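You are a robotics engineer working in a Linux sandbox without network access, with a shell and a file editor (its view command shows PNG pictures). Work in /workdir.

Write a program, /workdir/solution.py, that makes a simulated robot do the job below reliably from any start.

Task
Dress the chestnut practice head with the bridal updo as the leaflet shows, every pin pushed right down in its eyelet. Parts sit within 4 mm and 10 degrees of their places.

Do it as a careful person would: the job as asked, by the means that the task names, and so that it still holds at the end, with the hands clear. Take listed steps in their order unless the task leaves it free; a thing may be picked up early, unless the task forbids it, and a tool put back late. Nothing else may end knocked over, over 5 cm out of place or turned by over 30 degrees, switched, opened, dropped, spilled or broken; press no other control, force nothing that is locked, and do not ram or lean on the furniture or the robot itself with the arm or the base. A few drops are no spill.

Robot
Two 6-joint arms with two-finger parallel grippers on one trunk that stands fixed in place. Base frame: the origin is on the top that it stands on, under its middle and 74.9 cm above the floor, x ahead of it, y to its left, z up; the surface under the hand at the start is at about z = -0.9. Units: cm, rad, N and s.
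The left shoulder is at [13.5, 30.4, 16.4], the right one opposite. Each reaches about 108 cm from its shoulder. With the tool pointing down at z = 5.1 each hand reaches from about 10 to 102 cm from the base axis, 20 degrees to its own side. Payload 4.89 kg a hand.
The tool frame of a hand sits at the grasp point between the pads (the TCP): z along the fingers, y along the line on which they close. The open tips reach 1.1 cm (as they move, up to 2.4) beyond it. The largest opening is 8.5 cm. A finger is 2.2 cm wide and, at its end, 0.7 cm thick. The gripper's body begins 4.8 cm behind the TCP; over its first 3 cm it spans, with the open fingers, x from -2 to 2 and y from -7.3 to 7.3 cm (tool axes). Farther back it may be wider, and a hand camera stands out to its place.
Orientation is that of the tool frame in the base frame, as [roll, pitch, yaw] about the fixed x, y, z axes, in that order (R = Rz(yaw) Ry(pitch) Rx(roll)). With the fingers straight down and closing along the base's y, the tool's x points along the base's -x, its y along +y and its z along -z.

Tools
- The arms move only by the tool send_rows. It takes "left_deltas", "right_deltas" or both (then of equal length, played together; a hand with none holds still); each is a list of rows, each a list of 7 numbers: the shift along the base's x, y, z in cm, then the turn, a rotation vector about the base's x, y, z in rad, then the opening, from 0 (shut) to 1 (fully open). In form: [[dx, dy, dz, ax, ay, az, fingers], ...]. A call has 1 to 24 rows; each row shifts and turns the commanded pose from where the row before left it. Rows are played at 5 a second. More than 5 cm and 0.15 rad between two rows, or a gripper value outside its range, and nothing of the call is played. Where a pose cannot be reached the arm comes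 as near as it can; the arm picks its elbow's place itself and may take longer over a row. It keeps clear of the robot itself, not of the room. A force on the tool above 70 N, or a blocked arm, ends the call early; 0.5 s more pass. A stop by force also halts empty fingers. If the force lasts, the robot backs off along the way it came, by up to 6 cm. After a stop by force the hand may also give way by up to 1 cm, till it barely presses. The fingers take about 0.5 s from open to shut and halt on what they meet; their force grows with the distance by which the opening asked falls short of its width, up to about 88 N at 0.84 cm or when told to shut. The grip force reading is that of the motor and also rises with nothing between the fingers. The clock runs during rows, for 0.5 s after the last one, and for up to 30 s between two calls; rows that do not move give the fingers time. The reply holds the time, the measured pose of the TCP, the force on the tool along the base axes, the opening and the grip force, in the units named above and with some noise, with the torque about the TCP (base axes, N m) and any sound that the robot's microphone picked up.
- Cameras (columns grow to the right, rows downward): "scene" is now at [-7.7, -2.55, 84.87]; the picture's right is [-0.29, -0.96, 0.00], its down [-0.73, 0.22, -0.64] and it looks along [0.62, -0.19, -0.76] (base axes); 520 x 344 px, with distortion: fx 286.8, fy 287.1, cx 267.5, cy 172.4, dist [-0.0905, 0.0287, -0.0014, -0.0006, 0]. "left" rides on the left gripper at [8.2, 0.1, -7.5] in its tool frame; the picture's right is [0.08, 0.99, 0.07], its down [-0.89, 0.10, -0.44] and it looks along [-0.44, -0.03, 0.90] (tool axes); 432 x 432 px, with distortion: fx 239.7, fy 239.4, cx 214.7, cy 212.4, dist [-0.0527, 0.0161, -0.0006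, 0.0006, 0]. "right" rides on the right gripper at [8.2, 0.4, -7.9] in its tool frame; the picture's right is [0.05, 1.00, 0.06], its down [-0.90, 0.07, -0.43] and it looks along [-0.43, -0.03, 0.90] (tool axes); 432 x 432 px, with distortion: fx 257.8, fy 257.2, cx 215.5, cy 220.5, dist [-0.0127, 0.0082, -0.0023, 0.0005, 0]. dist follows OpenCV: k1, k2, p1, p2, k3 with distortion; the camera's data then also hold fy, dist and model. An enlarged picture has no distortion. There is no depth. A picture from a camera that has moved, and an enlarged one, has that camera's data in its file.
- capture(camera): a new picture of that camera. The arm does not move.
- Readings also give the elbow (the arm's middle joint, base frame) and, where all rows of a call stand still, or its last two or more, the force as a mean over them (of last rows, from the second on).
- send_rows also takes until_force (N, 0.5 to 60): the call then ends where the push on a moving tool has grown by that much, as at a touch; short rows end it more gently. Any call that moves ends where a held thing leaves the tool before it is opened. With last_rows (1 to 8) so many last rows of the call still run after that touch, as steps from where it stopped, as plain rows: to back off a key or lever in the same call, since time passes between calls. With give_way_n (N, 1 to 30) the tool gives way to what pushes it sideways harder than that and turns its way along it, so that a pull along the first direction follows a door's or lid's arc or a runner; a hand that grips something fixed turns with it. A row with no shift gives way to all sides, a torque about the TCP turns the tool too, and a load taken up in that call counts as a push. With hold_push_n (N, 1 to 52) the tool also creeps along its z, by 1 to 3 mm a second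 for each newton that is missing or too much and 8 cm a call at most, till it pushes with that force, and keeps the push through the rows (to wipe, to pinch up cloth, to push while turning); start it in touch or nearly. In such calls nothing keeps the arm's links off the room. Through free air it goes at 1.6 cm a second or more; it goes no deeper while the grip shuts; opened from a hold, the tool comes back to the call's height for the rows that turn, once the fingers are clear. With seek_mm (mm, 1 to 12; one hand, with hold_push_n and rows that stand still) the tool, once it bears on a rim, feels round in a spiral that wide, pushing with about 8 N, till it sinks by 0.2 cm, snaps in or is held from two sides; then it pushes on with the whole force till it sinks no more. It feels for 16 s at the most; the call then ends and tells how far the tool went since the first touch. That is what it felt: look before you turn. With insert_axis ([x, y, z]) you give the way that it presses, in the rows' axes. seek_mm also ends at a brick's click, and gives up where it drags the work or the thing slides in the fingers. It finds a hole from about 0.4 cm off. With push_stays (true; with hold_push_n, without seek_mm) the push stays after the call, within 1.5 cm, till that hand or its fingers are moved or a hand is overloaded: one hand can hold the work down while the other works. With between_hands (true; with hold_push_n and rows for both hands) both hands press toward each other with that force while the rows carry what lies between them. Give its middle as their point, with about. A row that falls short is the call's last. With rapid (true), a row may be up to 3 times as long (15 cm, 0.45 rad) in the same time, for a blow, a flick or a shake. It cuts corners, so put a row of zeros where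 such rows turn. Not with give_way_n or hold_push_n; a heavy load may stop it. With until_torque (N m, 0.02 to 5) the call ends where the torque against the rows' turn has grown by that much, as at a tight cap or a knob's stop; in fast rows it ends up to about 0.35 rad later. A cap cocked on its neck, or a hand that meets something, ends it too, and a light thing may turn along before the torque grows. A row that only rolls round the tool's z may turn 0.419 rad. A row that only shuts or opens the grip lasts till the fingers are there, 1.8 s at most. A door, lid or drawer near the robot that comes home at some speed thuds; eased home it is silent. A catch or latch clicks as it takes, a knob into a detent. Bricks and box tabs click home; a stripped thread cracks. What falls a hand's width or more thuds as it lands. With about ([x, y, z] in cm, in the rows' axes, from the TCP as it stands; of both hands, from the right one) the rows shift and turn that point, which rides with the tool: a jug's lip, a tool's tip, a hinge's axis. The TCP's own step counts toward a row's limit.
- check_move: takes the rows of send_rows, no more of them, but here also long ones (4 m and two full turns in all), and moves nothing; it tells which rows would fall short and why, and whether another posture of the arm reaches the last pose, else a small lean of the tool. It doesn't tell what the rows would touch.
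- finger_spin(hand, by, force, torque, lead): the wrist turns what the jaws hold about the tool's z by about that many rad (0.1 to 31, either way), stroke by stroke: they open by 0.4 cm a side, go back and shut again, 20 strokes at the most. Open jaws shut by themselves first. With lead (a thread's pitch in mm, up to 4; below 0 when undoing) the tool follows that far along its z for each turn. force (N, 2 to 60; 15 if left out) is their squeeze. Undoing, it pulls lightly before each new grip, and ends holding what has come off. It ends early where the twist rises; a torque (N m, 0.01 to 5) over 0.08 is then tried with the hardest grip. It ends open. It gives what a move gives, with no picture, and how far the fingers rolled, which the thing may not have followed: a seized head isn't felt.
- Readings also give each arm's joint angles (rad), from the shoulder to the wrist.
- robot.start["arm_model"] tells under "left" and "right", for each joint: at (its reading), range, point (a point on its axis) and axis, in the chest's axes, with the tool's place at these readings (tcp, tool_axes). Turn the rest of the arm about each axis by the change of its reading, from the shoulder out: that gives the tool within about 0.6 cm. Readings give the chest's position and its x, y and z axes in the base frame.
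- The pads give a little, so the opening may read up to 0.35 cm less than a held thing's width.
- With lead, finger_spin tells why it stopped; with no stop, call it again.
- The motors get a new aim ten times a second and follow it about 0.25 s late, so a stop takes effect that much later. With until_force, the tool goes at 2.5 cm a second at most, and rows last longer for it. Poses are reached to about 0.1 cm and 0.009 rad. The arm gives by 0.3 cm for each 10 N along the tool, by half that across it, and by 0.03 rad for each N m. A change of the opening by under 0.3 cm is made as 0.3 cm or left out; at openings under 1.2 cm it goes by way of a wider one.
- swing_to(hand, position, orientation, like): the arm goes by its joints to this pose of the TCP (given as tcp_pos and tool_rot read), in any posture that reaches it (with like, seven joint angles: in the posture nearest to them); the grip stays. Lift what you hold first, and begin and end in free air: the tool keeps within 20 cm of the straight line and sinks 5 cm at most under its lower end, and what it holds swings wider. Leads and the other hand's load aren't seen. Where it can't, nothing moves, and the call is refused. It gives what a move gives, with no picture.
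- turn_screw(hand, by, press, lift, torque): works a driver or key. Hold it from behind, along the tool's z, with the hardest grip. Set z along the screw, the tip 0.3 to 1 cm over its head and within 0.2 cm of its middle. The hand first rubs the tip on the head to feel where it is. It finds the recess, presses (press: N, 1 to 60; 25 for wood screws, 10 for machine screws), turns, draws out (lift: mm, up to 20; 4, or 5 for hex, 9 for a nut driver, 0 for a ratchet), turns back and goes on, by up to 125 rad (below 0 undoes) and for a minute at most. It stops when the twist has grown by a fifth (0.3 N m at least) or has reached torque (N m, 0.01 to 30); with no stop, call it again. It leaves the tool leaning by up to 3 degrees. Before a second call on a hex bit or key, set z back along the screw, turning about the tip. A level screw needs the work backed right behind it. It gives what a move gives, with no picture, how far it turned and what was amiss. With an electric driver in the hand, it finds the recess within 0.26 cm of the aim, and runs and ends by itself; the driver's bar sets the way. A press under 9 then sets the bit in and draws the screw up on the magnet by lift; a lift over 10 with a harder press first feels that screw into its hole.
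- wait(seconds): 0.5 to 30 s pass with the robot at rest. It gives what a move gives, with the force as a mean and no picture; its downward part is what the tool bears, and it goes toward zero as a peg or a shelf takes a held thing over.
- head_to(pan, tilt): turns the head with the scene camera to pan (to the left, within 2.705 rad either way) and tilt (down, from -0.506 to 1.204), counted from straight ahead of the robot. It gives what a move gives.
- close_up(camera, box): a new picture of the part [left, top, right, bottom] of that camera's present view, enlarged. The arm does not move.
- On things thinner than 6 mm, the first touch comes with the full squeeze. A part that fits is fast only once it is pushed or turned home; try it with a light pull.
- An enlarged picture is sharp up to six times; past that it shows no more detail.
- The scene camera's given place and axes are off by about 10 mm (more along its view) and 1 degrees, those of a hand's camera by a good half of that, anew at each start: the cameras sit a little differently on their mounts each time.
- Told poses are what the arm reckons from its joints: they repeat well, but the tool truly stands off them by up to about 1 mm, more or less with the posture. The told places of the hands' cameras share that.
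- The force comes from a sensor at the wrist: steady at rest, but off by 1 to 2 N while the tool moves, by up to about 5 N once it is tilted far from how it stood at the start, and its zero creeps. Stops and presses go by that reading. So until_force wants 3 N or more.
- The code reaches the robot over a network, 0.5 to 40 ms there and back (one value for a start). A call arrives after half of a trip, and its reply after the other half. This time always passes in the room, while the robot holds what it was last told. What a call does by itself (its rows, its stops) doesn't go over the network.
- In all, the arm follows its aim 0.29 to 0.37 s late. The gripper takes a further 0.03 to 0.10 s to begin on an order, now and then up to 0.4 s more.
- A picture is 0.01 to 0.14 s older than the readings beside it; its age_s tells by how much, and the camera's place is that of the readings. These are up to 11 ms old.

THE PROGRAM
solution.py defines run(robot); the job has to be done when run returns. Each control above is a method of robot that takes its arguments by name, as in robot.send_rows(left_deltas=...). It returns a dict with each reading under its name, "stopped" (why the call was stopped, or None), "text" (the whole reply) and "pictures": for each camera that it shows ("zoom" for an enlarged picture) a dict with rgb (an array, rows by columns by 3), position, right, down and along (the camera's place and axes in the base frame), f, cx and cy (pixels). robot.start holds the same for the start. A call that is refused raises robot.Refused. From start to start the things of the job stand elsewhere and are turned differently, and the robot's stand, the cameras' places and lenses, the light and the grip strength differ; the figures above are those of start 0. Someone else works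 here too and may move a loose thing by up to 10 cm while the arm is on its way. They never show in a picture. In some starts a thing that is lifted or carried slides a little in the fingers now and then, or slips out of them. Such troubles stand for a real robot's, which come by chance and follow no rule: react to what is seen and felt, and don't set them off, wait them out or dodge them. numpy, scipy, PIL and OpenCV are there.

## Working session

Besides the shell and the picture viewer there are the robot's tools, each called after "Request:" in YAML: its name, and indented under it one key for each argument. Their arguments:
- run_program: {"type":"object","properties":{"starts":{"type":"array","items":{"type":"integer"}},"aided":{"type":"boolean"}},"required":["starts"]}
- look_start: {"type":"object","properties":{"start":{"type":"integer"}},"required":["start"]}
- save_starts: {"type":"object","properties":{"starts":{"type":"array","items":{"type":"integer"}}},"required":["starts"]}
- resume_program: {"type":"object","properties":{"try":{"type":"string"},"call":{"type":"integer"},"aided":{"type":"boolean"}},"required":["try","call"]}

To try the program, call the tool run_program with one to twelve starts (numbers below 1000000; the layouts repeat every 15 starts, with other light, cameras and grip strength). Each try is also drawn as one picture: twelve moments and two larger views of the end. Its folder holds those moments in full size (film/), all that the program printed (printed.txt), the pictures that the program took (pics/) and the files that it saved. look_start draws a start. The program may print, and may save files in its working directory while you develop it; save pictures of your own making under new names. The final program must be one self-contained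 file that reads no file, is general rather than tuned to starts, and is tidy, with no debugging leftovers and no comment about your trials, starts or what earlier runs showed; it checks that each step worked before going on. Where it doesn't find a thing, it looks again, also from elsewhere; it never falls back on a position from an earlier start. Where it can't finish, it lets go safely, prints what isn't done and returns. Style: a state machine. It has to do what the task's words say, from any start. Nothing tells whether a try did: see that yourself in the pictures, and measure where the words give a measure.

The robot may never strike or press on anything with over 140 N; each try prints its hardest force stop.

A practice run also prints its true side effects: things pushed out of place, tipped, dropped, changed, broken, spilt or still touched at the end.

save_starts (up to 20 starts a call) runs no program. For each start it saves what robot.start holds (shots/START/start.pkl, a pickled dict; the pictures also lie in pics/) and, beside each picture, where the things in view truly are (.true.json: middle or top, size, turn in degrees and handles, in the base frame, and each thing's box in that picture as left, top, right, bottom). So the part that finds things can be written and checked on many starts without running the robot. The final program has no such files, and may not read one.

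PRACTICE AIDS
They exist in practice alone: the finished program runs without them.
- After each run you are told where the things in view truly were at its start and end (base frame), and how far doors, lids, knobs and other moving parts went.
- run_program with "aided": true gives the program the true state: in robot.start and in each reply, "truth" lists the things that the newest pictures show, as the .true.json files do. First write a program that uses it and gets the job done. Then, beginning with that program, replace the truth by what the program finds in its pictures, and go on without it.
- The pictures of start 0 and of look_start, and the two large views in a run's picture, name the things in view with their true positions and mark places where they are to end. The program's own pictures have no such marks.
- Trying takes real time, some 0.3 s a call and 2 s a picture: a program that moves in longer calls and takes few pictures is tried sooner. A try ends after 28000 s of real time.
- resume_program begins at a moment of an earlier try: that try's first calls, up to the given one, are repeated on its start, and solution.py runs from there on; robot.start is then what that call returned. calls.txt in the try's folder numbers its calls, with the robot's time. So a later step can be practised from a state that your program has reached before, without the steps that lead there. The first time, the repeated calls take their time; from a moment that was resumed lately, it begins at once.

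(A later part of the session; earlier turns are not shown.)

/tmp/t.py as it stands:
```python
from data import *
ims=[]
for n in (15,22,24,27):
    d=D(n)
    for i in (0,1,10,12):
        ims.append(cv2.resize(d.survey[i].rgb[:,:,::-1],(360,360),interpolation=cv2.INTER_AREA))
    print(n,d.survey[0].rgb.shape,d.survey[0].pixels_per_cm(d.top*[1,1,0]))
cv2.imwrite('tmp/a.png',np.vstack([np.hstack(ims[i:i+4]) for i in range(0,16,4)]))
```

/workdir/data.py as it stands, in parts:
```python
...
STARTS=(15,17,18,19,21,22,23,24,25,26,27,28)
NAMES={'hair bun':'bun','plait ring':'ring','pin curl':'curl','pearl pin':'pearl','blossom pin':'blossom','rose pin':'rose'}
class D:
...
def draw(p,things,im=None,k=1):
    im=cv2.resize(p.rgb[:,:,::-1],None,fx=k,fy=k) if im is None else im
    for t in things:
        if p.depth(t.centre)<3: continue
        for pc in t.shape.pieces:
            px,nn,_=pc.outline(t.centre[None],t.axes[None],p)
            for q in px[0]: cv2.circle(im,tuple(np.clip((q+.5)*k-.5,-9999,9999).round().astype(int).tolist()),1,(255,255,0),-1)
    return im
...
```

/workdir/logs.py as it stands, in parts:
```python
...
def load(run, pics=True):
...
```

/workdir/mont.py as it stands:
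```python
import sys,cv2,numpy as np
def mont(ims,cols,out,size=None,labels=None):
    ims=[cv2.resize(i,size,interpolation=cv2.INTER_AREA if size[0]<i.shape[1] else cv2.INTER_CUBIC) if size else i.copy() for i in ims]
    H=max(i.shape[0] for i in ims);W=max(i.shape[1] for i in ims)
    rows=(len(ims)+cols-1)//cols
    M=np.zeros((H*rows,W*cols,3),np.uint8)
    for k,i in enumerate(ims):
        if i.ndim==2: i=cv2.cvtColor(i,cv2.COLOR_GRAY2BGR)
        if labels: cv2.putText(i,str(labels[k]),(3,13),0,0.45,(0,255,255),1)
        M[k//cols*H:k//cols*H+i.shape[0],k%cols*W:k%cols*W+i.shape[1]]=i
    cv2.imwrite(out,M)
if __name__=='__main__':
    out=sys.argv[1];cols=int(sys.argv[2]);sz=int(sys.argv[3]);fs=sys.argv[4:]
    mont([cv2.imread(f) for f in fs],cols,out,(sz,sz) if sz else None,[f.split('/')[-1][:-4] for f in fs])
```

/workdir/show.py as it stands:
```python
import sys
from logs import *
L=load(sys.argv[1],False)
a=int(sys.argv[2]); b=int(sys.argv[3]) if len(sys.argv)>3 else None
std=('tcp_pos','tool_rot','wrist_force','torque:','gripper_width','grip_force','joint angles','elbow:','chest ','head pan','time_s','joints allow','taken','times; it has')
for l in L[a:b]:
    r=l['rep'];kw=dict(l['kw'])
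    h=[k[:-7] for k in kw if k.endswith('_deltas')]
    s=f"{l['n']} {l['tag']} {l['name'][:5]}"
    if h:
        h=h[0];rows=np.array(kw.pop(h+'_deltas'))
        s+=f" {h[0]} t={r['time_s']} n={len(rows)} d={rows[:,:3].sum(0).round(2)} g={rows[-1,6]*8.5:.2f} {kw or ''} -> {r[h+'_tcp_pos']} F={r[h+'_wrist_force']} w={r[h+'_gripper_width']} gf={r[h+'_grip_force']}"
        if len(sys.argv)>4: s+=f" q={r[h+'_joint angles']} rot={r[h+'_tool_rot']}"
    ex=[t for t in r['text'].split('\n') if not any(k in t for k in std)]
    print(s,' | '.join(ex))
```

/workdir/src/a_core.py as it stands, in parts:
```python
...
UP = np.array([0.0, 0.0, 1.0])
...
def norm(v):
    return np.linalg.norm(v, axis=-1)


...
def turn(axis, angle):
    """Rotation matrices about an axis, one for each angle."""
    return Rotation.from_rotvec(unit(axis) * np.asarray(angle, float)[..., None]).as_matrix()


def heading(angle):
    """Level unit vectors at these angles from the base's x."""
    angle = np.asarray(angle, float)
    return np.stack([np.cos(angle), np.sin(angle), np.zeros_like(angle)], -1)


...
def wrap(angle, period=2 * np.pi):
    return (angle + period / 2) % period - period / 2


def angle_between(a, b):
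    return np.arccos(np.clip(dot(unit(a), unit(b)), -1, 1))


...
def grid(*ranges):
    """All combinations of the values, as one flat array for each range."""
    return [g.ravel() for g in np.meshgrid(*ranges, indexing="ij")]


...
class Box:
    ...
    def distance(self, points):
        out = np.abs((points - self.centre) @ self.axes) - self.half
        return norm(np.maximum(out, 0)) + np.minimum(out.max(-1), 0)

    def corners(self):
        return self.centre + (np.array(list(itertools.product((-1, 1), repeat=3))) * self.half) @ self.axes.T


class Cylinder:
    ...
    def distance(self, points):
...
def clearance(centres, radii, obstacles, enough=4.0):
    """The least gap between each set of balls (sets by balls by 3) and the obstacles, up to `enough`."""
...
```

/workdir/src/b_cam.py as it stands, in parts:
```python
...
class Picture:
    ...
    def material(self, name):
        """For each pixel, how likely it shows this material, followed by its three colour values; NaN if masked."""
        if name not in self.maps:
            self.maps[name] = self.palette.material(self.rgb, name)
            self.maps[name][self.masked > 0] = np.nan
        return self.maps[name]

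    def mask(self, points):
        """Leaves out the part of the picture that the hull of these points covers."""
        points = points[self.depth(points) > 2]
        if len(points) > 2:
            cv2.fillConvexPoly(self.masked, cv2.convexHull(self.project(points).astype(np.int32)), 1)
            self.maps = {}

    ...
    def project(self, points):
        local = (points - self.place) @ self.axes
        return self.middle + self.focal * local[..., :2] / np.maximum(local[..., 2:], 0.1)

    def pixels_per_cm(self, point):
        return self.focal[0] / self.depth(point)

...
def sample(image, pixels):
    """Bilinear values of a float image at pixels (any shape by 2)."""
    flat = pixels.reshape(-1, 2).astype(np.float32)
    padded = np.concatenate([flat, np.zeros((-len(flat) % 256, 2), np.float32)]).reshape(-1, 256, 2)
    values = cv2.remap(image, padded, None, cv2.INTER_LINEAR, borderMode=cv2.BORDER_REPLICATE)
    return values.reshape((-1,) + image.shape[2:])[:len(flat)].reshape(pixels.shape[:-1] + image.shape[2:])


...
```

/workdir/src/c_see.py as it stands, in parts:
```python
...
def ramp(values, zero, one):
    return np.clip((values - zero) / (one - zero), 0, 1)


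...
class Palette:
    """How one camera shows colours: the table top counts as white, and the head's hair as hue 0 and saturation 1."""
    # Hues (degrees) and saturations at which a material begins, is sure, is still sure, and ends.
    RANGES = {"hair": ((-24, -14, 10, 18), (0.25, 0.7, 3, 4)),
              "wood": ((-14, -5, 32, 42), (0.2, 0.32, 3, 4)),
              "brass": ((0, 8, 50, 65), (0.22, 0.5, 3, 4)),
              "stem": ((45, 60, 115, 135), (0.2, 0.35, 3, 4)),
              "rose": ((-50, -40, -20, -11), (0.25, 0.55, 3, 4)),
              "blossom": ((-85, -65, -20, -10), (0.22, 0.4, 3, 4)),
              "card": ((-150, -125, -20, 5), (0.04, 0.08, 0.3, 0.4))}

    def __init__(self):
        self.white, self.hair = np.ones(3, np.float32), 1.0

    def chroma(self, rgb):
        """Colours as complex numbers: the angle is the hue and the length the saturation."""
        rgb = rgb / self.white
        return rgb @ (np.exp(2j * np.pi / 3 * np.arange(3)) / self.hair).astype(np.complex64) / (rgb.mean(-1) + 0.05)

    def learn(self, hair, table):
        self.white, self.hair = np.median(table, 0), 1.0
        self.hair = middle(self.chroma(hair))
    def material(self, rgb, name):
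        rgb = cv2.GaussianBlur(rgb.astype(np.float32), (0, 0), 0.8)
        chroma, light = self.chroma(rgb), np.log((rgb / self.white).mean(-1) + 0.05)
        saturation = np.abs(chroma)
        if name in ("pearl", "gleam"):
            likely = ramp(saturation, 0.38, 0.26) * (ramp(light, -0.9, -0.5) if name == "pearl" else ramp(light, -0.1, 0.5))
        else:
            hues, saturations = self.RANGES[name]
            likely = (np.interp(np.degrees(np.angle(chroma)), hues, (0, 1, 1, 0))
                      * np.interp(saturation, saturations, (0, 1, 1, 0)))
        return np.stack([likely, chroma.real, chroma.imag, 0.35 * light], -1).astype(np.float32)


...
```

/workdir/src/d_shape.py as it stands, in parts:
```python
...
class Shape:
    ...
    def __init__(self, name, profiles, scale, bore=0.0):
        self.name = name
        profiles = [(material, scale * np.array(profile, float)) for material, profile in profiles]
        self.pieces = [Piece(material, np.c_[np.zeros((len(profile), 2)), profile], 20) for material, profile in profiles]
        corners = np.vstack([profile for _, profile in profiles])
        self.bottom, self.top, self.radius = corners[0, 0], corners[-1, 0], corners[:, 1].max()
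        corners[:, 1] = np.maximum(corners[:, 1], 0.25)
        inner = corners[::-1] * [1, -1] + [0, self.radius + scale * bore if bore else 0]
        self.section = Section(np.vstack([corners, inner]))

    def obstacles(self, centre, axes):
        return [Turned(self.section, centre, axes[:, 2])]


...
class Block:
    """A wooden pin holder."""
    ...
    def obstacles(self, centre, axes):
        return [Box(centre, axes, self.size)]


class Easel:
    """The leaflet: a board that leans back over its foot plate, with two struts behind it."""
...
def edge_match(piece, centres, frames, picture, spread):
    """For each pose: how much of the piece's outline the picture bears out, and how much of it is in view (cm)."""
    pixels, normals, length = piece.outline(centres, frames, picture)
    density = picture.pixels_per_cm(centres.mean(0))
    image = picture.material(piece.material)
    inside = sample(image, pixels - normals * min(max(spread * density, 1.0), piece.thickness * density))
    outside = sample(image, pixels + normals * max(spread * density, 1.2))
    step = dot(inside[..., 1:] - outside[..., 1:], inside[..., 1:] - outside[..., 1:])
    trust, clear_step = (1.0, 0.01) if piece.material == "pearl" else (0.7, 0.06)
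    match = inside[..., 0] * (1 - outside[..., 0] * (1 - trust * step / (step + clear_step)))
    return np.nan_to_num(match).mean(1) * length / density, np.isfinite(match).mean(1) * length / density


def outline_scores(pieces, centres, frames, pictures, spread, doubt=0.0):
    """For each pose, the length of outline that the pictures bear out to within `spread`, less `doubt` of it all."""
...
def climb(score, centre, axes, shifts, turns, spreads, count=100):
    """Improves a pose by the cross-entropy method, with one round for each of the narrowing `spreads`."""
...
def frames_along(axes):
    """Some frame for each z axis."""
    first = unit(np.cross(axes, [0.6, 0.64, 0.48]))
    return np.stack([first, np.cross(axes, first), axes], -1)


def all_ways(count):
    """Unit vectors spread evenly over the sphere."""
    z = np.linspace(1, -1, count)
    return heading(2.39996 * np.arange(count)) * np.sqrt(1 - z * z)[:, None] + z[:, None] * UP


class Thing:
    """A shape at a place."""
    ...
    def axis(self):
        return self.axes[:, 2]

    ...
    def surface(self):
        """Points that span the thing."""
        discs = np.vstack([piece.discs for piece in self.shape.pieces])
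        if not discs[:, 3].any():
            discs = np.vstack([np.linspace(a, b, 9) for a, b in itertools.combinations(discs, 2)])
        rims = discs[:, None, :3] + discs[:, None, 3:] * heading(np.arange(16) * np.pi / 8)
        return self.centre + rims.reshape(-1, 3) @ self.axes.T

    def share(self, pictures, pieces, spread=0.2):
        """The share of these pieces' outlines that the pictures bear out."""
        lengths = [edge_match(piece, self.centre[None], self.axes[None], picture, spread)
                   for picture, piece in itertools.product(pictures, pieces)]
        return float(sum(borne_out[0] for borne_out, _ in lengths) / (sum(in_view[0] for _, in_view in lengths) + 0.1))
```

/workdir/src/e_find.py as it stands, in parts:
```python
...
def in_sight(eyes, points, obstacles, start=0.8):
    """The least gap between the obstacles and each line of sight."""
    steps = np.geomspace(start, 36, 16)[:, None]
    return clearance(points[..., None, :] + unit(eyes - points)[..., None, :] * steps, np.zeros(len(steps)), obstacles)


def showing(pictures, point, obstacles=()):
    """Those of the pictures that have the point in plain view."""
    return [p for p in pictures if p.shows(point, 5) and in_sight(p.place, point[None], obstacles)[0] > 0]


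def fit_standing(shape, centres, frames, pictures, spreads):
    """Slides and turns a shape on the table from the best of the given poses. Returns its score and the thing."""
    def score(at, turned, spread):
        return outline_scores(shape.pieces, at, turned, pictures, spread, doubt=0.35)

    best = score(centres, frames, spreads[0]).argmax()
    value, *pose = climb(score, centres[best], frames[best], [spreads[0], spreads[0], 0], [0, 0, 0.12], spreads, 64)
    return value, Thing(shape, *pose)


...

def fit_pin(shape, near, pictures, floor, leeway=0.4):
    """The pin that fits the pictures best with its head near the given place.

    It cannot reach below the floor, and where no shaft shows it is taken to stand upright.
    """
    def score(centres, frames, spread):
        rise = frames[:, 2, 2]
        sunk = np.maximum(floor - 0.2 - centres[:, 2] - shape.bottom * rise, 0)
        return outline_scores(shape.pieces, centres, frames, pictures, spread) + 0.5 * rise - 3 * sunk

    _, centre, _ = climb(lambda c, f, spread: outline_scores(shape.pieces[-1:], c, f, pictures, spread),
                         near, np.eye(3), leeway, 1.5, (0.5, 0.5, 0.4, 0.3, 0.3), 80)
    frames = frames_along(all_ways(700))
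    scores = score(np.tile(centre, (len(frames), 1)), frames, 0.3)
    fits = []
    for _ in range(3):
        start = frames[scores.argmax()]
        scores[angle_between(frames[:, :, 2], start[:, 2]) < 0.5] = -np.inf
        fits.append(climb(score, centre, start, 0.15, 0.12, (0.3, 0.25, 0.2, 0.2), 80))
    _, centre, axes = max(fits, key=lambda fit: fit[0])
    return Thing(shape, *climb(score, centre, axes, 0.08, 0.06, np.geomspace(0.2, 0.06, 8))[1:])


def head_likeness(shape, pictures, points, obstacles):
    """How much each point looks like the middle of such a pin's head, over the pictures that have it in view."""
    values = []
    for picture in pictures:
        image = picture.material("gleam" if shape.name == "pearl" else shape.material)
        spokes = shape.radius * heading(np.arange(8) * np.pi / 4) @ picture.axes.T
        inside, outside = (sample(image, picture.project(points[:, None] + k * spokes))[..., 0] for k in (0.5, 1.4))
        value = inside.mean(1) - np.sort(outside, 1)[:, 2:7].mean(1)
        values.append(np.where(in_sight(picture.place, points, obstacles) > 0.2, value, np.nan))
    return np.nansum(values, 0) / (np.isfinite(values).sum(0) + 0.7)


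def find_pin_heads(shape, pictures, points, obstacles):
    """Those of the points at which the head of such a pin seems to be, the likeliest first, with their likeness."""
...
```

```bash
cd /workdir && cat >> data.py <<'E'
def big(d,n):
    sc,L=pickle.load(open('/workdir/tmp/big.pkl','rb'))[n]; K=kit(sc); T=[]
    for nm,c,a,s in L:
        t=Thing(Block(s) if nm=='holder' else Easel(s) if nm=='leaflet' else K[nm],c,a)
        if nm=='holder' and any(o.name=='holder' and norm(o.centre-c)<6 for o in T): continue
        T.append(t)
    for t,z in ((T[0],4),(T[3],2)):
        s=t.surface()
        for ps in d.P.values():
            for p in ps: p.mask(s[s[:,2]>z])
    return sc,K,T
def crop(p,things,c,w,size=200):
    k=size/(w*p.pixels_per_cm(c)); im=draw(p,things,k=k); q=(p.project(c)+.5)*k-.5
    return cv2.getRectSubPix(im,(size,size),tuple(q.tolist()))
E
cat > t2.py <<'E'
from data import *
np.set_printoptions(precision=2,suppress=True,linewidth=250)
ims=[]
for n in STARTS:
    d=D(n); sc,K,T=big(d,n); F=turn(UP,d.yaw); foot=d.top-23.05*sc*UP
    if n in (26,27,28):
        h=[t for t in T if t.name=='holder' and t.shape.size.max()<16][0]
        ims+=[crop(p,[h],h.centre,26,300) for p in (showing(d.survey,h.centre)*3)[:5]]
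    t0=time.time()
    ob=[o for t in T for o in t.obstacles()]
    x,y=grid(np.arange(-30,15,.4),np.arange(-58,58,.4)); pl=foot+np.stack([x,y,0*x],1)@F.T
    o=str(n)
    for nm,cnt in (('rose',1),('curl',5),('blossom',4),('pearl',4)):
        sh=K[nm]; pts=[pl+z*UP for z in (0.7,1.3)]
        for h in T[4:]:
            b=h.obstacles()[0]; nr=pl[b.distance(pl)<2]
            pts+=[nr+z*UP for z in np.arange(1.9,min(h.shape.size[2],10)-sh.collar+1,.6)]
        pts=np.vstack(pts); pts=pts[clearance(pts[:,None],np.zeros(1),ob)>0.4]
        c=find_pin_heads(sh,d.survey,pts,ob)
        tr=np.array([t['centre'] for t in d.things if NAMES.get(t['name'])==nm]).reshape(-1,3)
        o+=f' {nm}({len(tr)}):'+' '.join(f'{v:.2f}'+('' if len(tr) and norm(tr-q).min()<2.6 else '*') for q,v in c[:cnt+2])
    print(o,round(time.time()-t0,1))
mont(ims,5,'tmp/a.png')
E
python3 t2.py
```

```text
15 rose(1):0.76 0.68* 0.65* curl(5):0.88 0.86 0.85 0.84 0.83 0.28* 0.27* blossom(4):0.84 0.79 0.78* 0.61 0.55 0.34* pearl(4):0.86 0.79 0.78 0.76 0.30* 0.25* 5.0
17 rose(1):0.67* 0.66 0.55* curl(5):0.88 0.85 0.81 0.76 0.58 0.51* 0.36 blossom(4):0.61* 0.59 0.56 0.55 0.43 0.25* pearl(4):0.57 0.54 0.51 0.50 0.13* 5.2
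18 rose(1):0.77 0.67* 0.55* curl(5):0.91 0.90 0.88 0.87 0.80 0.31* 0.31* blossom(4):0.75* 0.69 0.61 0.57 0.56 0.20* pearl(4):0.67 0.67 0.60 0.59 0.12* 5.0
19 rose(1):0.83 0.67* 0.61* curl(5):0.87 0.80 0.78 0.76 0.75 0.32* 0.30* blossom(4):0.72* 0.56 0.53 0.52 0.49 0.19 pearl(4):0.79 0.75 0.72 0.69 4.7
21 rose(1):0.84* 0.72* 0.63* curl(5):0.90 0.90 0.84 0.80 0.79 0.45* 0.31* blossom(4):0.63 0.62 0.61 0.58 0.46* 0.15* pearl(4):0.85 0.81 0.80 0.80 5.3
22 rose(1):0.63 0.61* 0.43* curl(5):0.84 0.80 0.80 0.79 0.74 0.37* 0.35* blossom(4):0.77 0.68* 0.49 0.44 0.43 0.18* pearl(4):0.67 0.65 0.63 0.60 4.8
23 rose(1):0.69 0.47* 0.47* curl(5):0.90 0.87 0.86 0.85 0.67 0.47* 0.29* blossom(4):0.75 0.72* 0.59 0.56 0.49 0.26* pearl(4):0.47 0.46 0.40 0.37 5.3
24 rose(1):0.75 0.64* 0.53* curl(5):0.85 0.79 0.67 0.66 0.51 0.39* 0.39* blossom(4):0.76* 0.60 0.58 0.58 0.52 0.23* pearl(4):0.84 0.78 0.76 0.65 5.6
25 rose(1):0.71 0.59* 0.56* curl(5):0.91 0.90 0.86 0.85 0.82 0.50* 0.35* blossom(4):0.73* 0.58 0.58 0.56 0.52 pearl(4):0.70 0.69 0.67 0.67 5.6
26 rose(1):0.80* 0.73 0.70* curl(5):0.84 0.78 0.78 0.75 0.72 0.50 0.32* blossom(4):0.80* 0.64 0.63 0.60 0.60 0.25* pearl(4):0.56 0.51 0.51 0.46 0.26* 0.25* 5.1
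27 rose(1):0.81 0.76* 0.65* curl(5):0.84 0.78 0.77 0.76 0.72 0.35* 0.35* blossom(4):0.70 0.65 0.65* 0.63 0.46 0.27* pearl(4):0.60 0.55 0.54 0.50 0.21* 0.20* 5.5
28 rose(1):0.74 0.58* 0.51* curl(5):0.88 0.87 0.87 0.72 0.71 0.36* 0.34* blossom(4):0.68* 0.60 0.60 0.58 0.53 0.16* pearl(4):0.56 0.55 0.53 0.26 0.20* 0.19* 4.8
```

View /workdir/tmp/a.png

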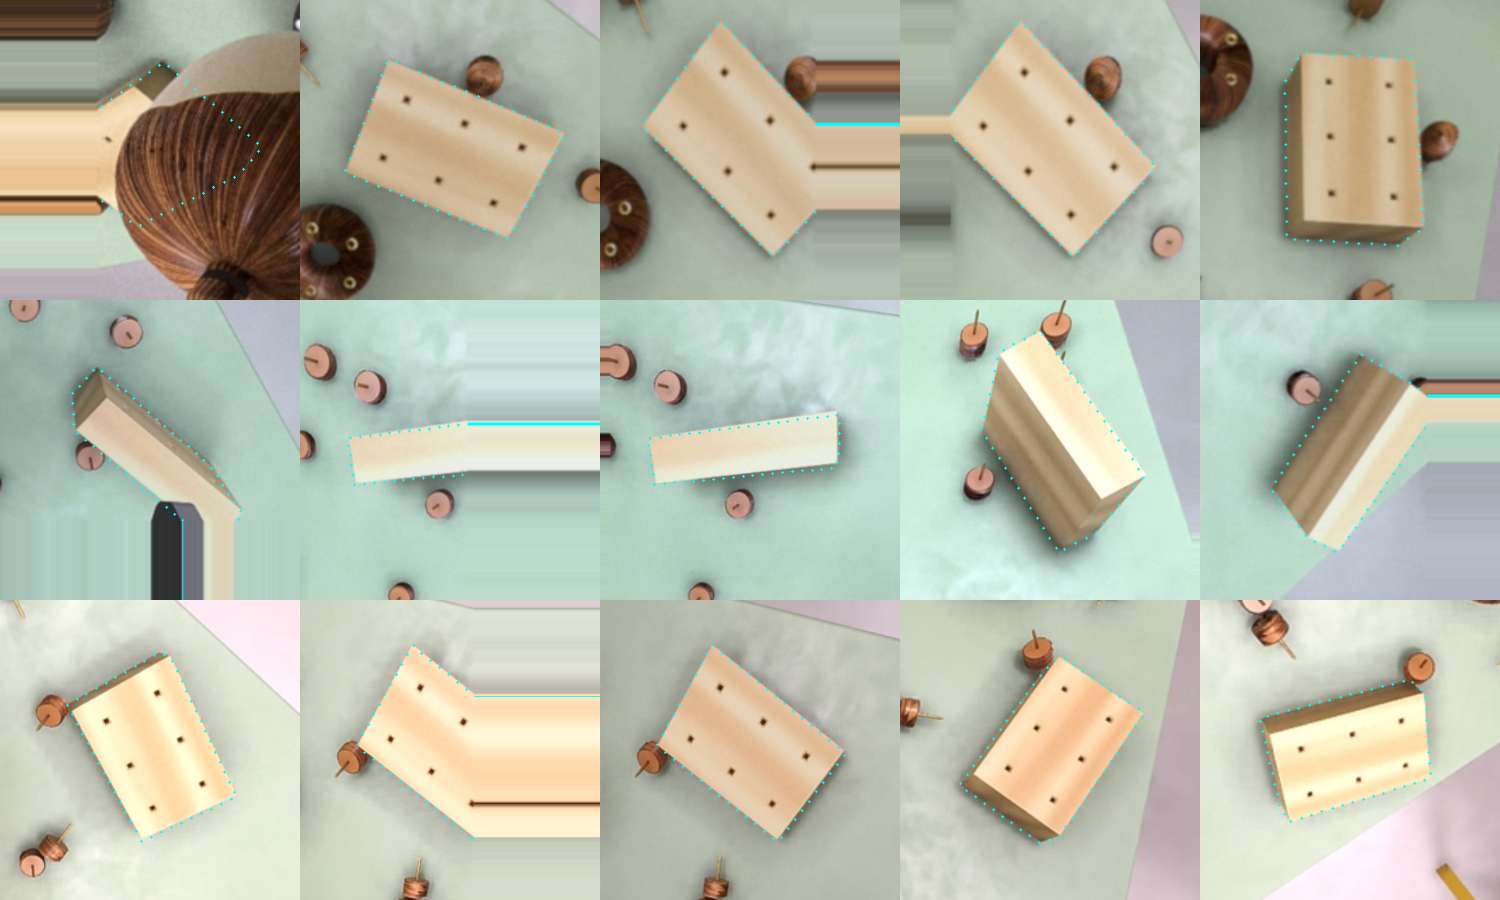

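```bash
cd /workdir
python3 - <<'E'
s=open('src/c_see.py').read()
s=s.replace('''        if name in ("pearl", "gleam"):
            likely = ramp(saturation, 0.38, 0.26) * (ramp(light, -0.9, -0.5) if name == "pearl" else ramp(light, -0.1, 0.5))
''','''        if name in self.LIGHTS:
            likely = ramp(saturation, 0.38, 0.26) * ramp(light - np.median(light), *self.LIGHTS[name])
''').replace('''0.3, 0.4))}

''','''0.3, 0.4))}
    # For a whole pearl and for its lit side: the log brightness, from the picture's median, where it begins and is sure.
    LIGHTS = {"pearl": (-1.0, -0.6), "gleam": (-0.15, 0.4)}

''')
open('src/c_see.py','w').write(s)
E
cat > t3.py <<'E'
from data import *
import sys
from multiprocessing import Pool
np.set_printoptions(precision=2,suppress=True,linewidth=250)
cv2.setNumThreads(1)
def one(n):
    R=[]
    d=D(n); sc,K,T=big(d,n); floor=d.top[2]-23.05*sc
    ob=[o for t in T for o in t.obstacles()]
    for tag,ps in d.P.items():
        if not tag.startswith('thing') or 'pin' not in tag: continue
        c=np.array(eval(tag.split()[3])); t=min(d.things,key=lambda t:norm(c-t['centre'])); sh=K[NAMES[t['name']]]
        pts=c+np.stack(grid(*[np.arange(-2.4,2.5,.3)]*3),1); pts=pts[pts[:,2]>floor+.4]
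        h=find_pin_heads(sh,d.survey,pts,ob)
        if not h: print('none',n,tag); continue
        t0=time.time(); a=fit_pin(sh,h[0][0],showing(d.survey,h[0][0],ob)[:6],floor); t1=time.time()
        b=fit_pin(sh,a.centre,ps,floor); t2=time.time()
        e=lambda p:np.r_[p.centre+p.axis*(sh.top+sh.bottom)/2-c,np.degrees(np.arccos(p.axis[2]))-t['tilt']]
        R.append((n,sh.name,t['tilt'],e(a),e(b),b.share(ps,sh.pieces[-1:]),b.share(ps,sh.pieces[:1]),t1-t0,t2-t1,[crop(p,[b],c,7,150) for p in ps]))
    return R
R=sum(Pool(2).map(one,STARTS),[])
pickle.dump(R,open('tmp/R.pkl','wb'))
for nm in ('pearl','blossom','curl','rose'):
    for lo,hi in ((0,30),(30,140),(140,181)):
        S=[r for r in R if r[1]==nm and lo<=r[2]<hi]
        if S: print(nm,lo,len(S),'survey',np.median([abs(r[3]) for r in S],0),'close',np.median([r[4] for r in S],0),np.percentile([abs(r[4]) for r in S],90,axis=0),'share',np.percentile([r[5] for r in S],[0,50]),np.percentile([r[6] for r in S],[0,50]),np.mean([r[7:9] for r in S],0))
bad=[r for r in R if norm(r[4][:3])>.3 or abs(r[4][3])>7]
print(len(bad),len(R),'survey bad',sum(norm(r[3][:3])>.6 for r in R))
mont([i for r in bad[:30] for i in (r[-1]*2)[:2]],12,'tmp/a.png',None,[x for r in bad[:30] for x in (f'{r[0]} t{r[2]} e{r[4][3]:.0f}',f'{r[4][:3].round(1)}')])
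E
OMP_NUM_THREADS=1 OPENBLAS_NUM_THREADS=1 python3 t3.py
```

```text
pearl 0 12 survey [ 0.37  0.67  0.73 63.24] close [-0.62  0.34  0.8  68.21] [ 1.05  0.91  1.22 95.18] share [0.89 0.98] [0.15 0.19] [0.44 0.16]
pearl 30 1 survey [0.02 0.12 0.04 3.92] close [ 0.06  0.09 -0.03 -1.76] [0.06 0.09 0.03 1.76] share [0.84 0.84] [0.87 0.87] [0.28 0.17]
pearl 140 1 survey [ 0.02  1.22  0.81 88.41] close [ -0.05  -0.14   0.07 -59.8 ] [ 0.05  0.14  0.07 59.8 ] share [0.42 0.42] [0.32 0.32] [0.19 0.17]
blossom 0 13 survey [0.15 0.08 0.07 8.83] close [ 0.13 -0.06  0.02  8.7 ] [ 0.37  0.24  0.09 15.31] share [0.9  0.98] [0.01 0.18] [0.31 0.17]
blossom 30 7 survey [0.07 0.05 0.11 3.33] close [-0.05  0.03 -0.02 -3.29] [ 0.08  0.05  0.22 13.77] share [0.61 0.99] [0.71 0.81] [0.27 0.17]
blossom 140 1 survey [0.07 0.1  0.06 0.08] close [-0.09  0.07  0.03 -0.39] [0.09 0.07 0.03 0.39] share [0.7 0.7] [0.79 0.79] [0.23 0.17]
curl 0 1 survey [ 1.55  0.56  0.74 41.47] close [-1.41 -0.53  0.41 25.6 ] [ 1.41  0.53  0.41 25.6 ] share [0.89 0.89] [0.25 0.25] [0.22 0.14]
curl 30 23 survey [0.06 0.08 0.15 2.88] close [-0.   -0.01 -0.02 -0.55] [0.09 0.12 0.09 2.22] share [0.78 0.9 ] [0.58 0.81] [0.24 0.13]
curl 140 36 survey [0.06 0.09 0.07 2.15] close [ 0.    0.03  0.03 -1.  ] [ 0.25  0.44  1.06 90.16] share [0.58 0.88] [0.33 0.81] [0.22 0.14]
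rose 0 1 survey [ 0.34  0.02  0.16 11.79] close [-0.08  0.2   0.07  0.38] [0.08 0.2  0.07 0.38] share [0.92 0.92] [0.08 0.08] [0.51 0.25]
rose 30 11 survey [0.04 0.05 0.03 1.02] close [-0.01 -0.03  0.03 -0.98] [0.1  0.09 0.05 2.54] share [0.74 0.9 ] [0.67 0.85] [0.51 0.23]
29 107 survey bad 19
```

View /workdir/tmp/a.png

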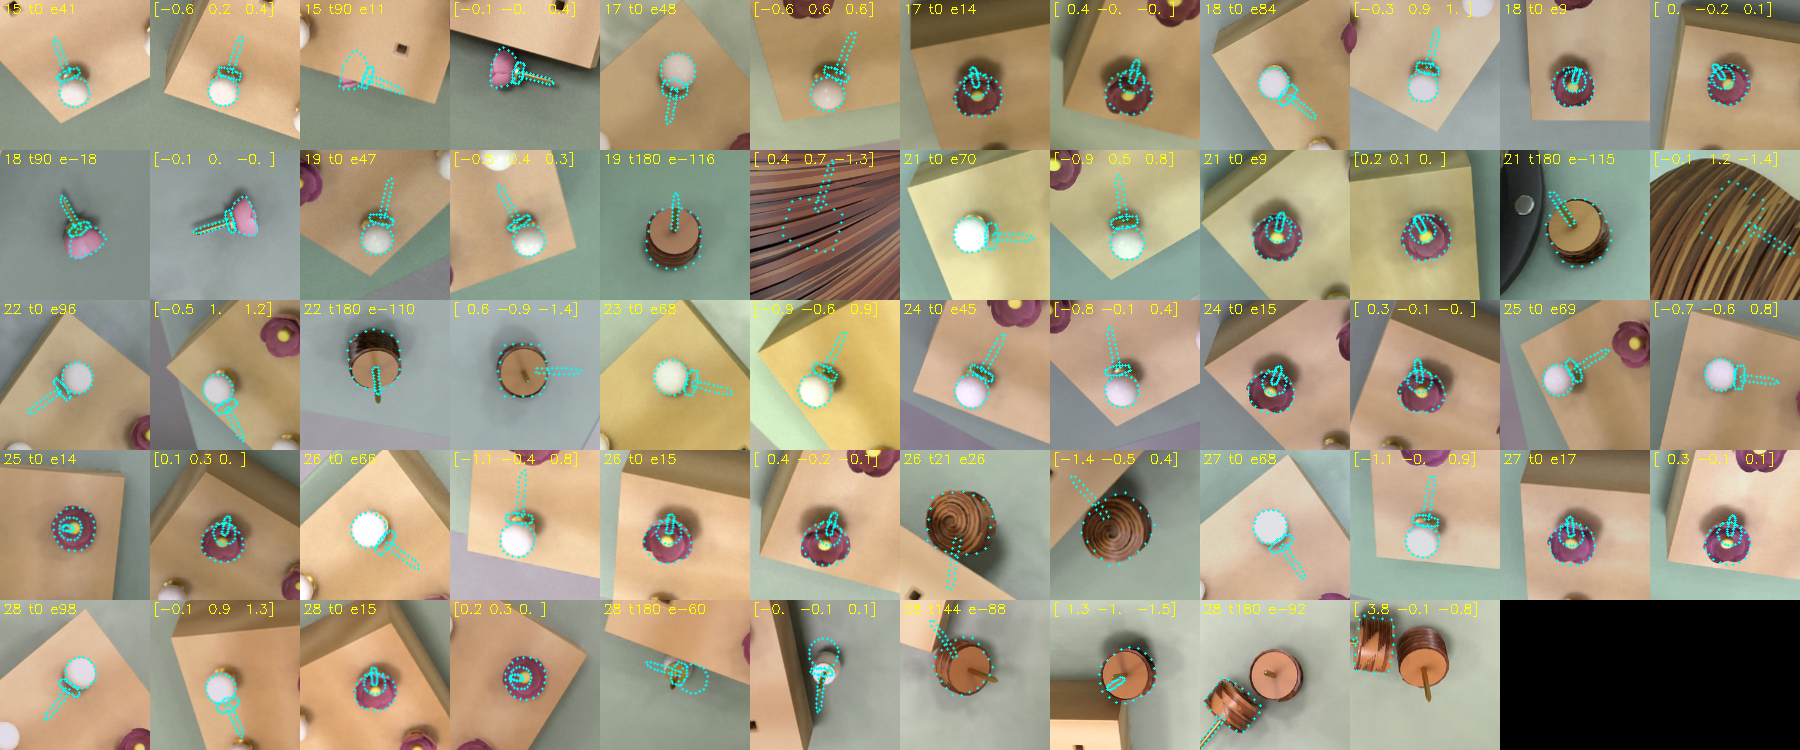

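```bash
cd /workdir && python3 - <<'E'
s=open('src/d_shape.py').read()
s=s.replace('''    match = inside[..., 0] * (1 - outside[..., 0] * (1 - trust * step / (step + clear_step)))
''','''    match = inside[..., 0] - np.minimum(inside[..., 0], outside[..., 0]) * (1 - trust * step / (step + clear_step))
''').replace('else (0.7, 0.06)','else (0.8, 0.05)')
s=s.replace('''        corners[:, 1] = np.maximum(corners[:, 1], 0.25)
''','''        self.profile, corners = corners, np.maximum(corners, [-np.inf, 0.25])
''').replace('''    def obstacles(self, centre, axes):
        return [Turned''','''    def lowest(self, axes):
        """How far the thing reaches below its origin when its z points these ways."""
        rise = axes[..., 2:]
        return (self.profile[:, 1] * np.sqrt(np.maximum(1 - rise ** 2, 0)) - self.profile[:, 0] * rise).max(-1)

    def obstacles(self, centre, axes):
        return [Turned''')
open('src/d_shape.py','w').write(s)
s=open('src/e_find.py').read()
a=s.index('def fit_pin('); b=s.index('def head_likeness')
s=s[:a]+'''def fit_pin(shape, near, pictures, floor):
    """The pin that fits the pictures best with its head near the given place.

    It tends to rest on the floor; a high head under which no shaft shows is that of an upright pin.
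    """
    def head_alone(centres, frames, spread):
        lean = np.minimum(angle_between(frames[:, :, 2], UP), 0.5)
        return outline_scores(shape.pieces[-1:], centres, frames, pictures, spread) - lean

    def whole(centres, frames, spread):
        height = centres[:, 2] - shape.lowest(frames[:, :, 2]) - floor
        return (outline_scores(shape.pieces, centres, frames, pictures, spread, doubt=0.3)
                - 3 * np.maximum(-height - 0.25, 0) - 1.5 * np.clip(height - 0.25, 0, 0.5))

    _, centre, _ = climb(head_alone, near, np.eye(3), 0.35, 1.5, (0.5, 0.5, 0.4, 0.3, 0.3), 80)
    frames = frames_along(all_ways(700))
    scores = whole(np.tile(centre, (len(frames), 1)), frames, 0.3)
    fits = []
    for _ in range(4):
        start = frames[scores.argmax()]
        scores[angle_between(frames[:, :, 2], start[:, 2]) < 0.6] = -np.inf
        fits.append(climb(whole, centre, start, 0.15, 0.12, (0.3, 0.25, 0.2, 0.2, 0.15), 80))
    _, *pose = max(fits, key=lambda fit: fit[0])
    pin = Thing(shape, *climb(whole, *pose, 0.08, 0.06, np.geomspace(0.2, 0.06, 8))[1:])
    if pin.share(pictures, shape.pieces[:1]) < 0.4 and centre[2] + shape.bottom > floor - 0.6:
        pin = Thing(shape, *climb(head_alone, centre, np.eye(3), 0.15, 0.2, np.geomspace(0.3, 0.06, 10))[1:])
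    return pin


'''+s[b:]
s=s.replace('''def fit_standing(''','''def mask_above(pictures, things, level):
    """Leaves out of the pictures what the parts of these things above a level hide."""
    for thing in things:
        surface = thing.surface()
        for picture in pictures:
            picture.mask(surface[surface[:, 2] > level])


def fit_standing(''')
open('src/e_find.py','w').write(s)
s=open('t3.py').read()
s=s.replace("b=fit_pin(sh,a.centre,ps,floor)","mask_above(ps,T[4:],a.centre[2]+.5); pv=showing(ps,a.centre,ob); pv=pv if len(pv)>1 else pv+showing(d.survey,a.centre,ob)[:3]; b=fit_pin(sh,a.centre,pv,floor)").replace('b.share(ps','b.share(pv')
s=s.replace("if not h:","h=sorted([x for x in h if x[1]>.6*h[0][1]],key=lambda x:norm(x[0]-c))\n        if not h:")
open('t3.py','w').write(s)
E
OMP_NUM_THREADS=1 OPENBLAS_NUM_THREADS=1 python3 t3.py
```

```text
pearl 0 12 survey [0.05 0.08 0.16 0.07] close [ 0.01 -0.05  0.12  0.56] [0.13 0.13 0.18 2.22] share [0.91 0.98] [0.09 0.16] [0.6  0.22]
pearl 30 1 survey [0.02 0.11 0.05 2.89] close [ 0.06  0.09 -0.06 -1.79] [0.06 0.09 0.06 1.79] share [0.83 0.83] [0.88 0.88] [0.33 0.21]
pearl 140 1 survey [0.04 0.13 0.07 1.32] close [ -0.02  -0.07  -0.07 -12.68] [ 0.02  0.07  0.07 12.68] share [0.5 0.5] [0.66 0.66] [0.24 0.2 ]
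blossom 0 13 survey [0.1  0.09 0.05 2.83] close [-0.02 -0.    0.01  0.94] [0.11 0.09 0.11 2.85] share [0.96 0.99] [0.01 0.15] [0.45 0.23]
blossom 30 7 survey [0.07 0.05 0.09 1.74] close [-0.04  0.   -0.07 -3.77] [0.08 0.05 0.1  4.64] share [0.82 0.98] [0.71 0.83] [0.35 0.23]
blossom 140 1 survey [0.07 0.1  0.07 0.35] close [-0.09  0.07  0.02 -0.62] [0.09 0.07 0.02 0.62] share [0.7 0.7] [0.81 0.81] [0.3  0.21]
curl 0 1 survey [  0.53   0.26   0.83 134.77] close [ 0.01 -0.07 -0.12 -2.14] [0.01 0.07 0.12 2.14] share [0.95 0.95] [0.14 0.14] [0.15 0.18]
curl 30 23 survey [0.07 0.08 0.1  3.14] close [-0.   -0.02 -0.02 -0.48] [0.1  0.1  0.13 3.04] share [0.68 0.89] [0.29 0.82] [0.31 0.17]
curl 140 36 survey [0.05 0.08 0.05 2.26] close [-0.01  0.03  0.03 -0.9 ] [0.07 0.13 0.12 1.77] share [0.59 0.89] [0.62 0.85] [0.28 0.17]
rose 0 1 survey [  0.94   0.18   0.6  152.31] close [ 1.6   0.51 -2.9  57.27] [ 1.6   0.51  2.9  57.27] share [0. 0.] [0. 0.] [0.66 0.32]
rose 30 11 survey [0.04 0.06 0.03 1.05] close [-0.01 -0.03  0.02 -1.04] [0.07 0.1  0.06 4.37] share [0.74 0.9 ] [0.67 0.85] [0.64 0.29]
2 107 survey bad 3
```

View /workdir/tmp/a.png

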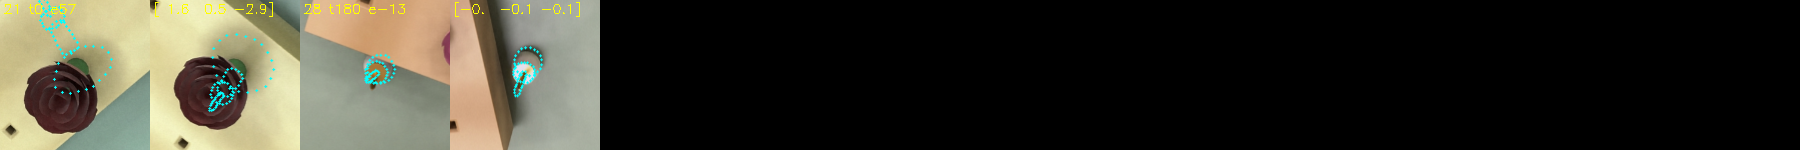

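```bash
cd /workdir
cat >> src/e_find.py <<'E'


def find_screws(pictures, head, scale):
    """The bearing of one of the four bright screws in the head's black foot, or None."""
    angles = np.arange(360) * np.pi / 180
    circle = head.centre + scale * (5.3 * heading(angles) - 22.2 * UP)
    spokes = 0.36 * scale * heading(np.arange(12) * np.pi / 6)
    contrasts = []
    for picture in pictures:
        inside, outside = (sample(picture.material("card"), picture.project(circle[:, None] + k * spokes))[..., 3]
                           for k in (0.6, 1.45))
        contrast = np.clip(inside - outside, -0.1, 0.1).mean(1)
        contrasts.append(np.where(in_sight(picture.place, circle, head.obstacles(), 1.5) > 0, contrast, np.nan))
    contrasts = np.reshape(contrasts, (-1, 90))
    folded = ndimage.gaussian_filter1d(np.nansum(contrasts, 0) / (np.isfinite(contrasts).sum(0) + 0.5), 1.5, mode="wrap")
    return angles[folded.argmax()] if folded.max() > 0.02 else None
E
cat > t.py <<'E'
from data import *
ims=[]
for n in STARTS:
    d=D(n); sc,K,T=big(d,n)
    tr=[t['yaw'] for t in d.things if 'head' in t['name']]
    f=lambda a: None if a is None else round(np.degrees(wrap(a-np.pi/4,np.pi/2)))
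    a=find_screws(d.P.get('screws',[])+d.survey,T[0],sc)
    print(n,tr,round(np.degrees(d.yaw),1),f(find_screws(d.survey[:10],T[0],sc)),f(find_screws(d.survey[10:],T[0],sc)),f(find_screws(d.P['screws'],T[0],sc)),f(a))
    p=d.P['screws'][0]; im=p.rgb[:,:,::-1].copy()
    for q in p.project(d.top+sc*(5.3*heading(a+np.arange(4)*np.pi/2)-22.2*UP)): cv2.circle(im,tuple(q.round().astype(int).tolist()),3,(0,0,255),-1)
    ims.append(im)
mont(ims,6,'tmp/a.png',(280,280))
print(set(t['name'] for t in d.things))
E
python3 t.py; python3 show.py runs/020_start4 89 140 | cut -c1-200 | head -60
```

```text
15 [] -14.1 -14 -13 -15 -14
17 [] 3.3 3 4 30 3
18 [] -0.4 0 None -17 NoneTraceback (most recent call last):
  File "/workdir/t.py", line 10, in <module>
    for q in p.project(d.top+sc*(5.3*heading(a+np.arange(4)*np.pi/2)-22.2*UP)): cv2.circle(im,tuple(q.round().astype(int).tolist()),3,(0,0,255),-1)
                                             ~^~~~~~~~~~~~~~~~~~~~~
TypeError: unsupported operand type(s) for +: 'NoneType' and 'float'
```

View /workdir/tmp/a.png

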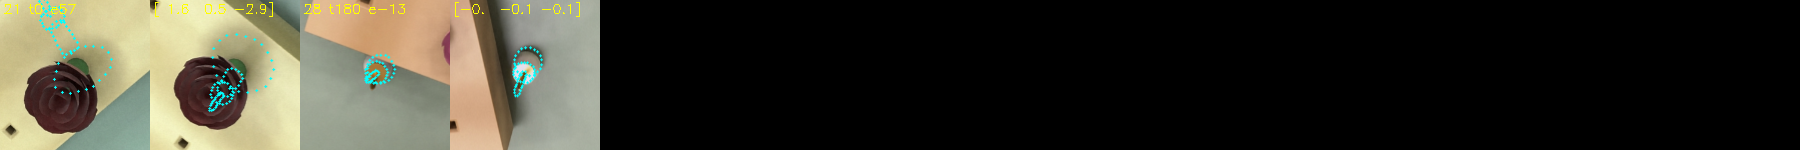

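```bash
cd /workdir && sed -i 's/    return angles\[folded.argmax()\] if folded.max() > 0.02 else None/    print(round(folded.max(),3),end=" "); return angles[folded.argmax()]/' src/e_find.py && python3 t.py; grep -h "head" shots/*/pics/*scene.true.json 2>/dev/null | head -3 | cut -c1-300; ls shots/0
```

```text
0.036 0.034 0.04 0.025 15 [] -14.1 -14 -13 -15 -14
0.026 0.027 0.029 0.021 17 [] 3.3 3 4 30 3
0.019 0.026 0.013 0.025 18 [] -0.4 0 -17 -17 -18
0.02 0.028 0.018 0.026 19 [] 9.7 10 9 -11 9
0.024 0.028 0.018 0.023 21 [] 8.7 -39 -33 -36 -36
0.053 0.056 0.057 0.021 22 [] 4.8 10 9 -10 9
0.02 0.035 0.015 0.014 23 [] 12.5 12 -11 -12 11
0.018 0.022 0.016 0.033 24 [] 11.5 41 -15 -6 -13
0.034 0.045 0.018 0.038 25 [] 11.9 12 -32 12 12
0.019 0.024 0.024 0.024 26 [] 4.4 -27 6 18 21
0.02 0.028 0.02 0.03 27 [] -2.8 -39 -4 -43 -37
0.027 0.039 0.018 0.022 28 [] 1.8 2 1 -18 2
{'rose pin', 'hair bun', 'pin holder', 'pearl pin', 'pin curl', 'blossom pin', 'plait ring', 'leaflet'}
pics
start.pkl
```

View /workdir/tmp/a.png

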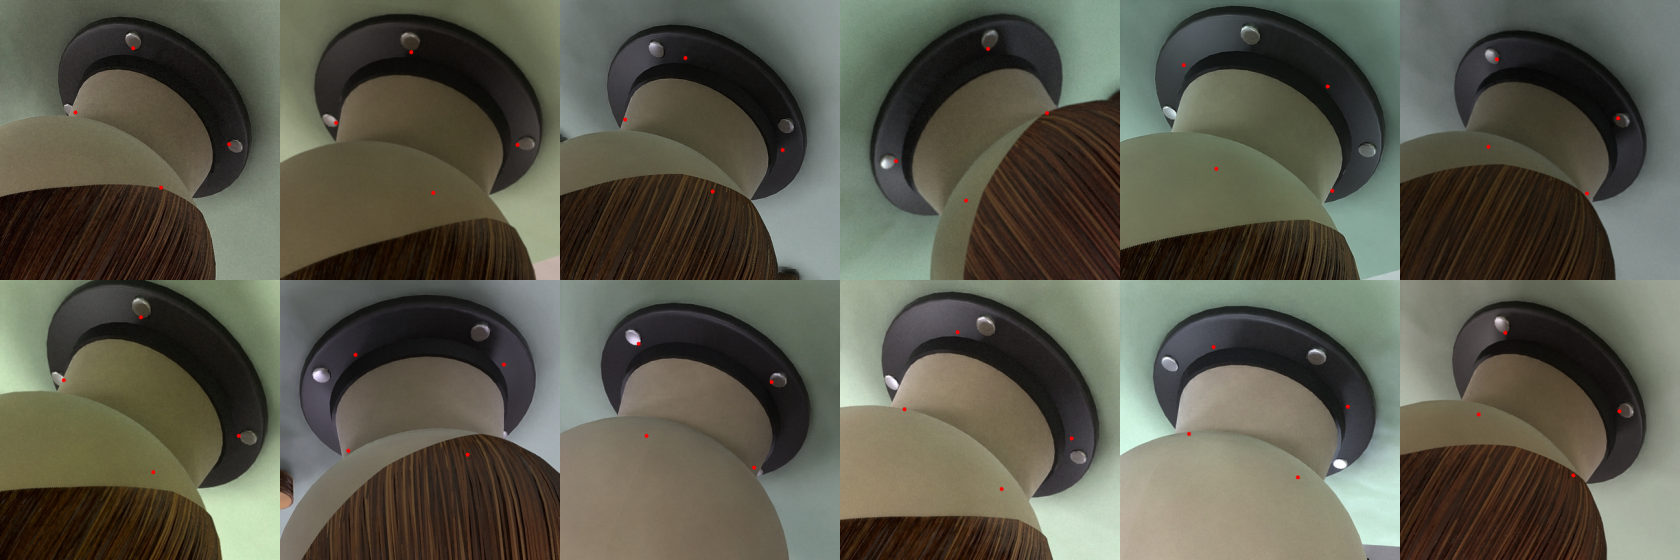

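```bash
cd /workdir && python3 - <<'E'
s=open('src/e_find.py').read()
s=s.replace('def find_screws(pictures, head, scale):','def find_screws(pictures, head, scale,R=5.3,Z=22.2):').replace('(5.3 * heading(angles) - 22.2 * UP)','(R * heading(angles) - Z * UP)')
s=s.replace('print(round(folded.max(),3),end=" "); return angles[folded.argmax()]','return angles[folded.argmax()], folded.max()')
open('src/e_find.py','w').write(s)
E
cat > t.py <<'E'
from data import *
np.set_printoptions(precision=3,suppress=True,linewidth=250)
tot=0
for n in STARTS:
    d=D(n); sc,K,T=big(d,n)
    ps=d.P['screws']+showing(d.survey,d.top*[1,1,0])
    M=np.array([[find_screws(ps,T[0],sc,R,Z) for Z in (22.3,22.45,22.6,22.75)] for R in (5.1,5.2,5.3,5.4)])
    tot=tot+M[...,1]/12
    f=lambda a: (round(np.degrees(wrap(a[0]-np.pi/4,np.pi/2))),round(float(a[1]),3))
    print(n,round(np.degrees(d.yaw),1),f(M.reshape(-1,2)[M[...,1].argmax()]),[f(find_screws(q,T[0],sc,5.25,22.55)) for q in (d.P['screws'],d.survey[:10],d.survey[10:])])
print(tot)
E
python3 t.py
```

```text
15 -14.1 (-14, 0.052) [(-20, 0.016), (-15, 0.041), (-13, 0.033)]
17 3.3 (4, 0.043) [(-37, 0.018), (3, 0.034), (4, 0.025)]
18 -0.4 (0, 0.043) [(-22, 0.017), (0, 0.03), (0, 0.026)]
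19 9.7 (9, 0.047) [(-12, 0.021), (9, 0.032), (10, 0.024)]
21 8.7 (9, 0.045) [(43, 0.015), (8, 0.034), (8, 0.027)]
22 4.8 (9, 0.067) [(3, 0.03), (10, 0.058), (7, 0.034)]
23 12.5 (12, 0.048) [(-12, 0.012), (12, 0.04), (11, 0.029)]
24 11.5 (12, 0.051) [(-11, 0.029), (11, 0.037), (12, 0.029)]
25 11.9 (13, 0.053) [(15, 0.028), (12, 0.043), (11, 0.031)]
26 4.4 (7, 0.045) [(44, 0.015), (7, 0.034), (7, 0.028)]
27 -2.8 (-3, 0.041) [(-43, 0.027), (-36, 0.023), (-5, 0.025)]
28 1.8 (2, 0.048) [(-21, 0.015), (2, 0.036), (2, 0.031)]
[[0.016 0.018 0.018 0.017]
 [0.022 0.023 0.024 0.023]
 [0.031 0.035 0.035 0.033]
 [0.043 0.046 0.046 0.044]]
```

```bash
cd /workdir && sed -i 's/for R in (5.1,5.2,5.3,5.4)/for R in (5.4,5.5,5.6,5.7)/; s/5.25,22.55/5.55,22.55/' t.py && python3 t.py
```

```text
15 -14.1 (-14, 0.082) [(-14, 0.031), (-14, 0.082), (-14, 0.061)]
17 3.3 (3, 0.08) [(4, 0.021), (3, 0.073), (4, 0.069)]
18 -0.4 (0, 0.074) [(2, 0.036), (0, 0.058), (0, 0.061)]
19 9.7 (9, 0.079) [(11, 0.04), (10, 0.069), (9, 0.063)]
21 8.7 (8, 0.072) [(8, 0.018), (9, 0.068), (8, 0.057)]
22 4.8 (9, 0.075) [(15, 0.023), (9, 0.073), (9, 0.05)]
23 12.5 (11, 0.075) [(10, 0.02), (12, 0.072), (11, 0.062)]
24 11.5 (12, 0.079) [(13, 0.039), (12, 0.076), (12, 0.063)]
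25 11.9 (12, 0.074) [(14, 0.044), (12, 0.065), (12, 0.065)]
26 4.4 (6, 0.075) [(6, 0.021), (7, 0.061), (6, 0.072)]
27 -2.8 (-3, 0.072) [(-3, 0.03), (-2, 0.059), (-4, 0.061)]
28 1.8 (2, 0.077) [(4, 0.039), (2, 0.066), (2, 0.069)]
[[0.043 0.046 0.046 0.044]
 [0.053 0.056 0.056 0.053]
 [0.063 0.067 0.065 0.058]
 [0.071 0.074 0.07  0.059]]
```

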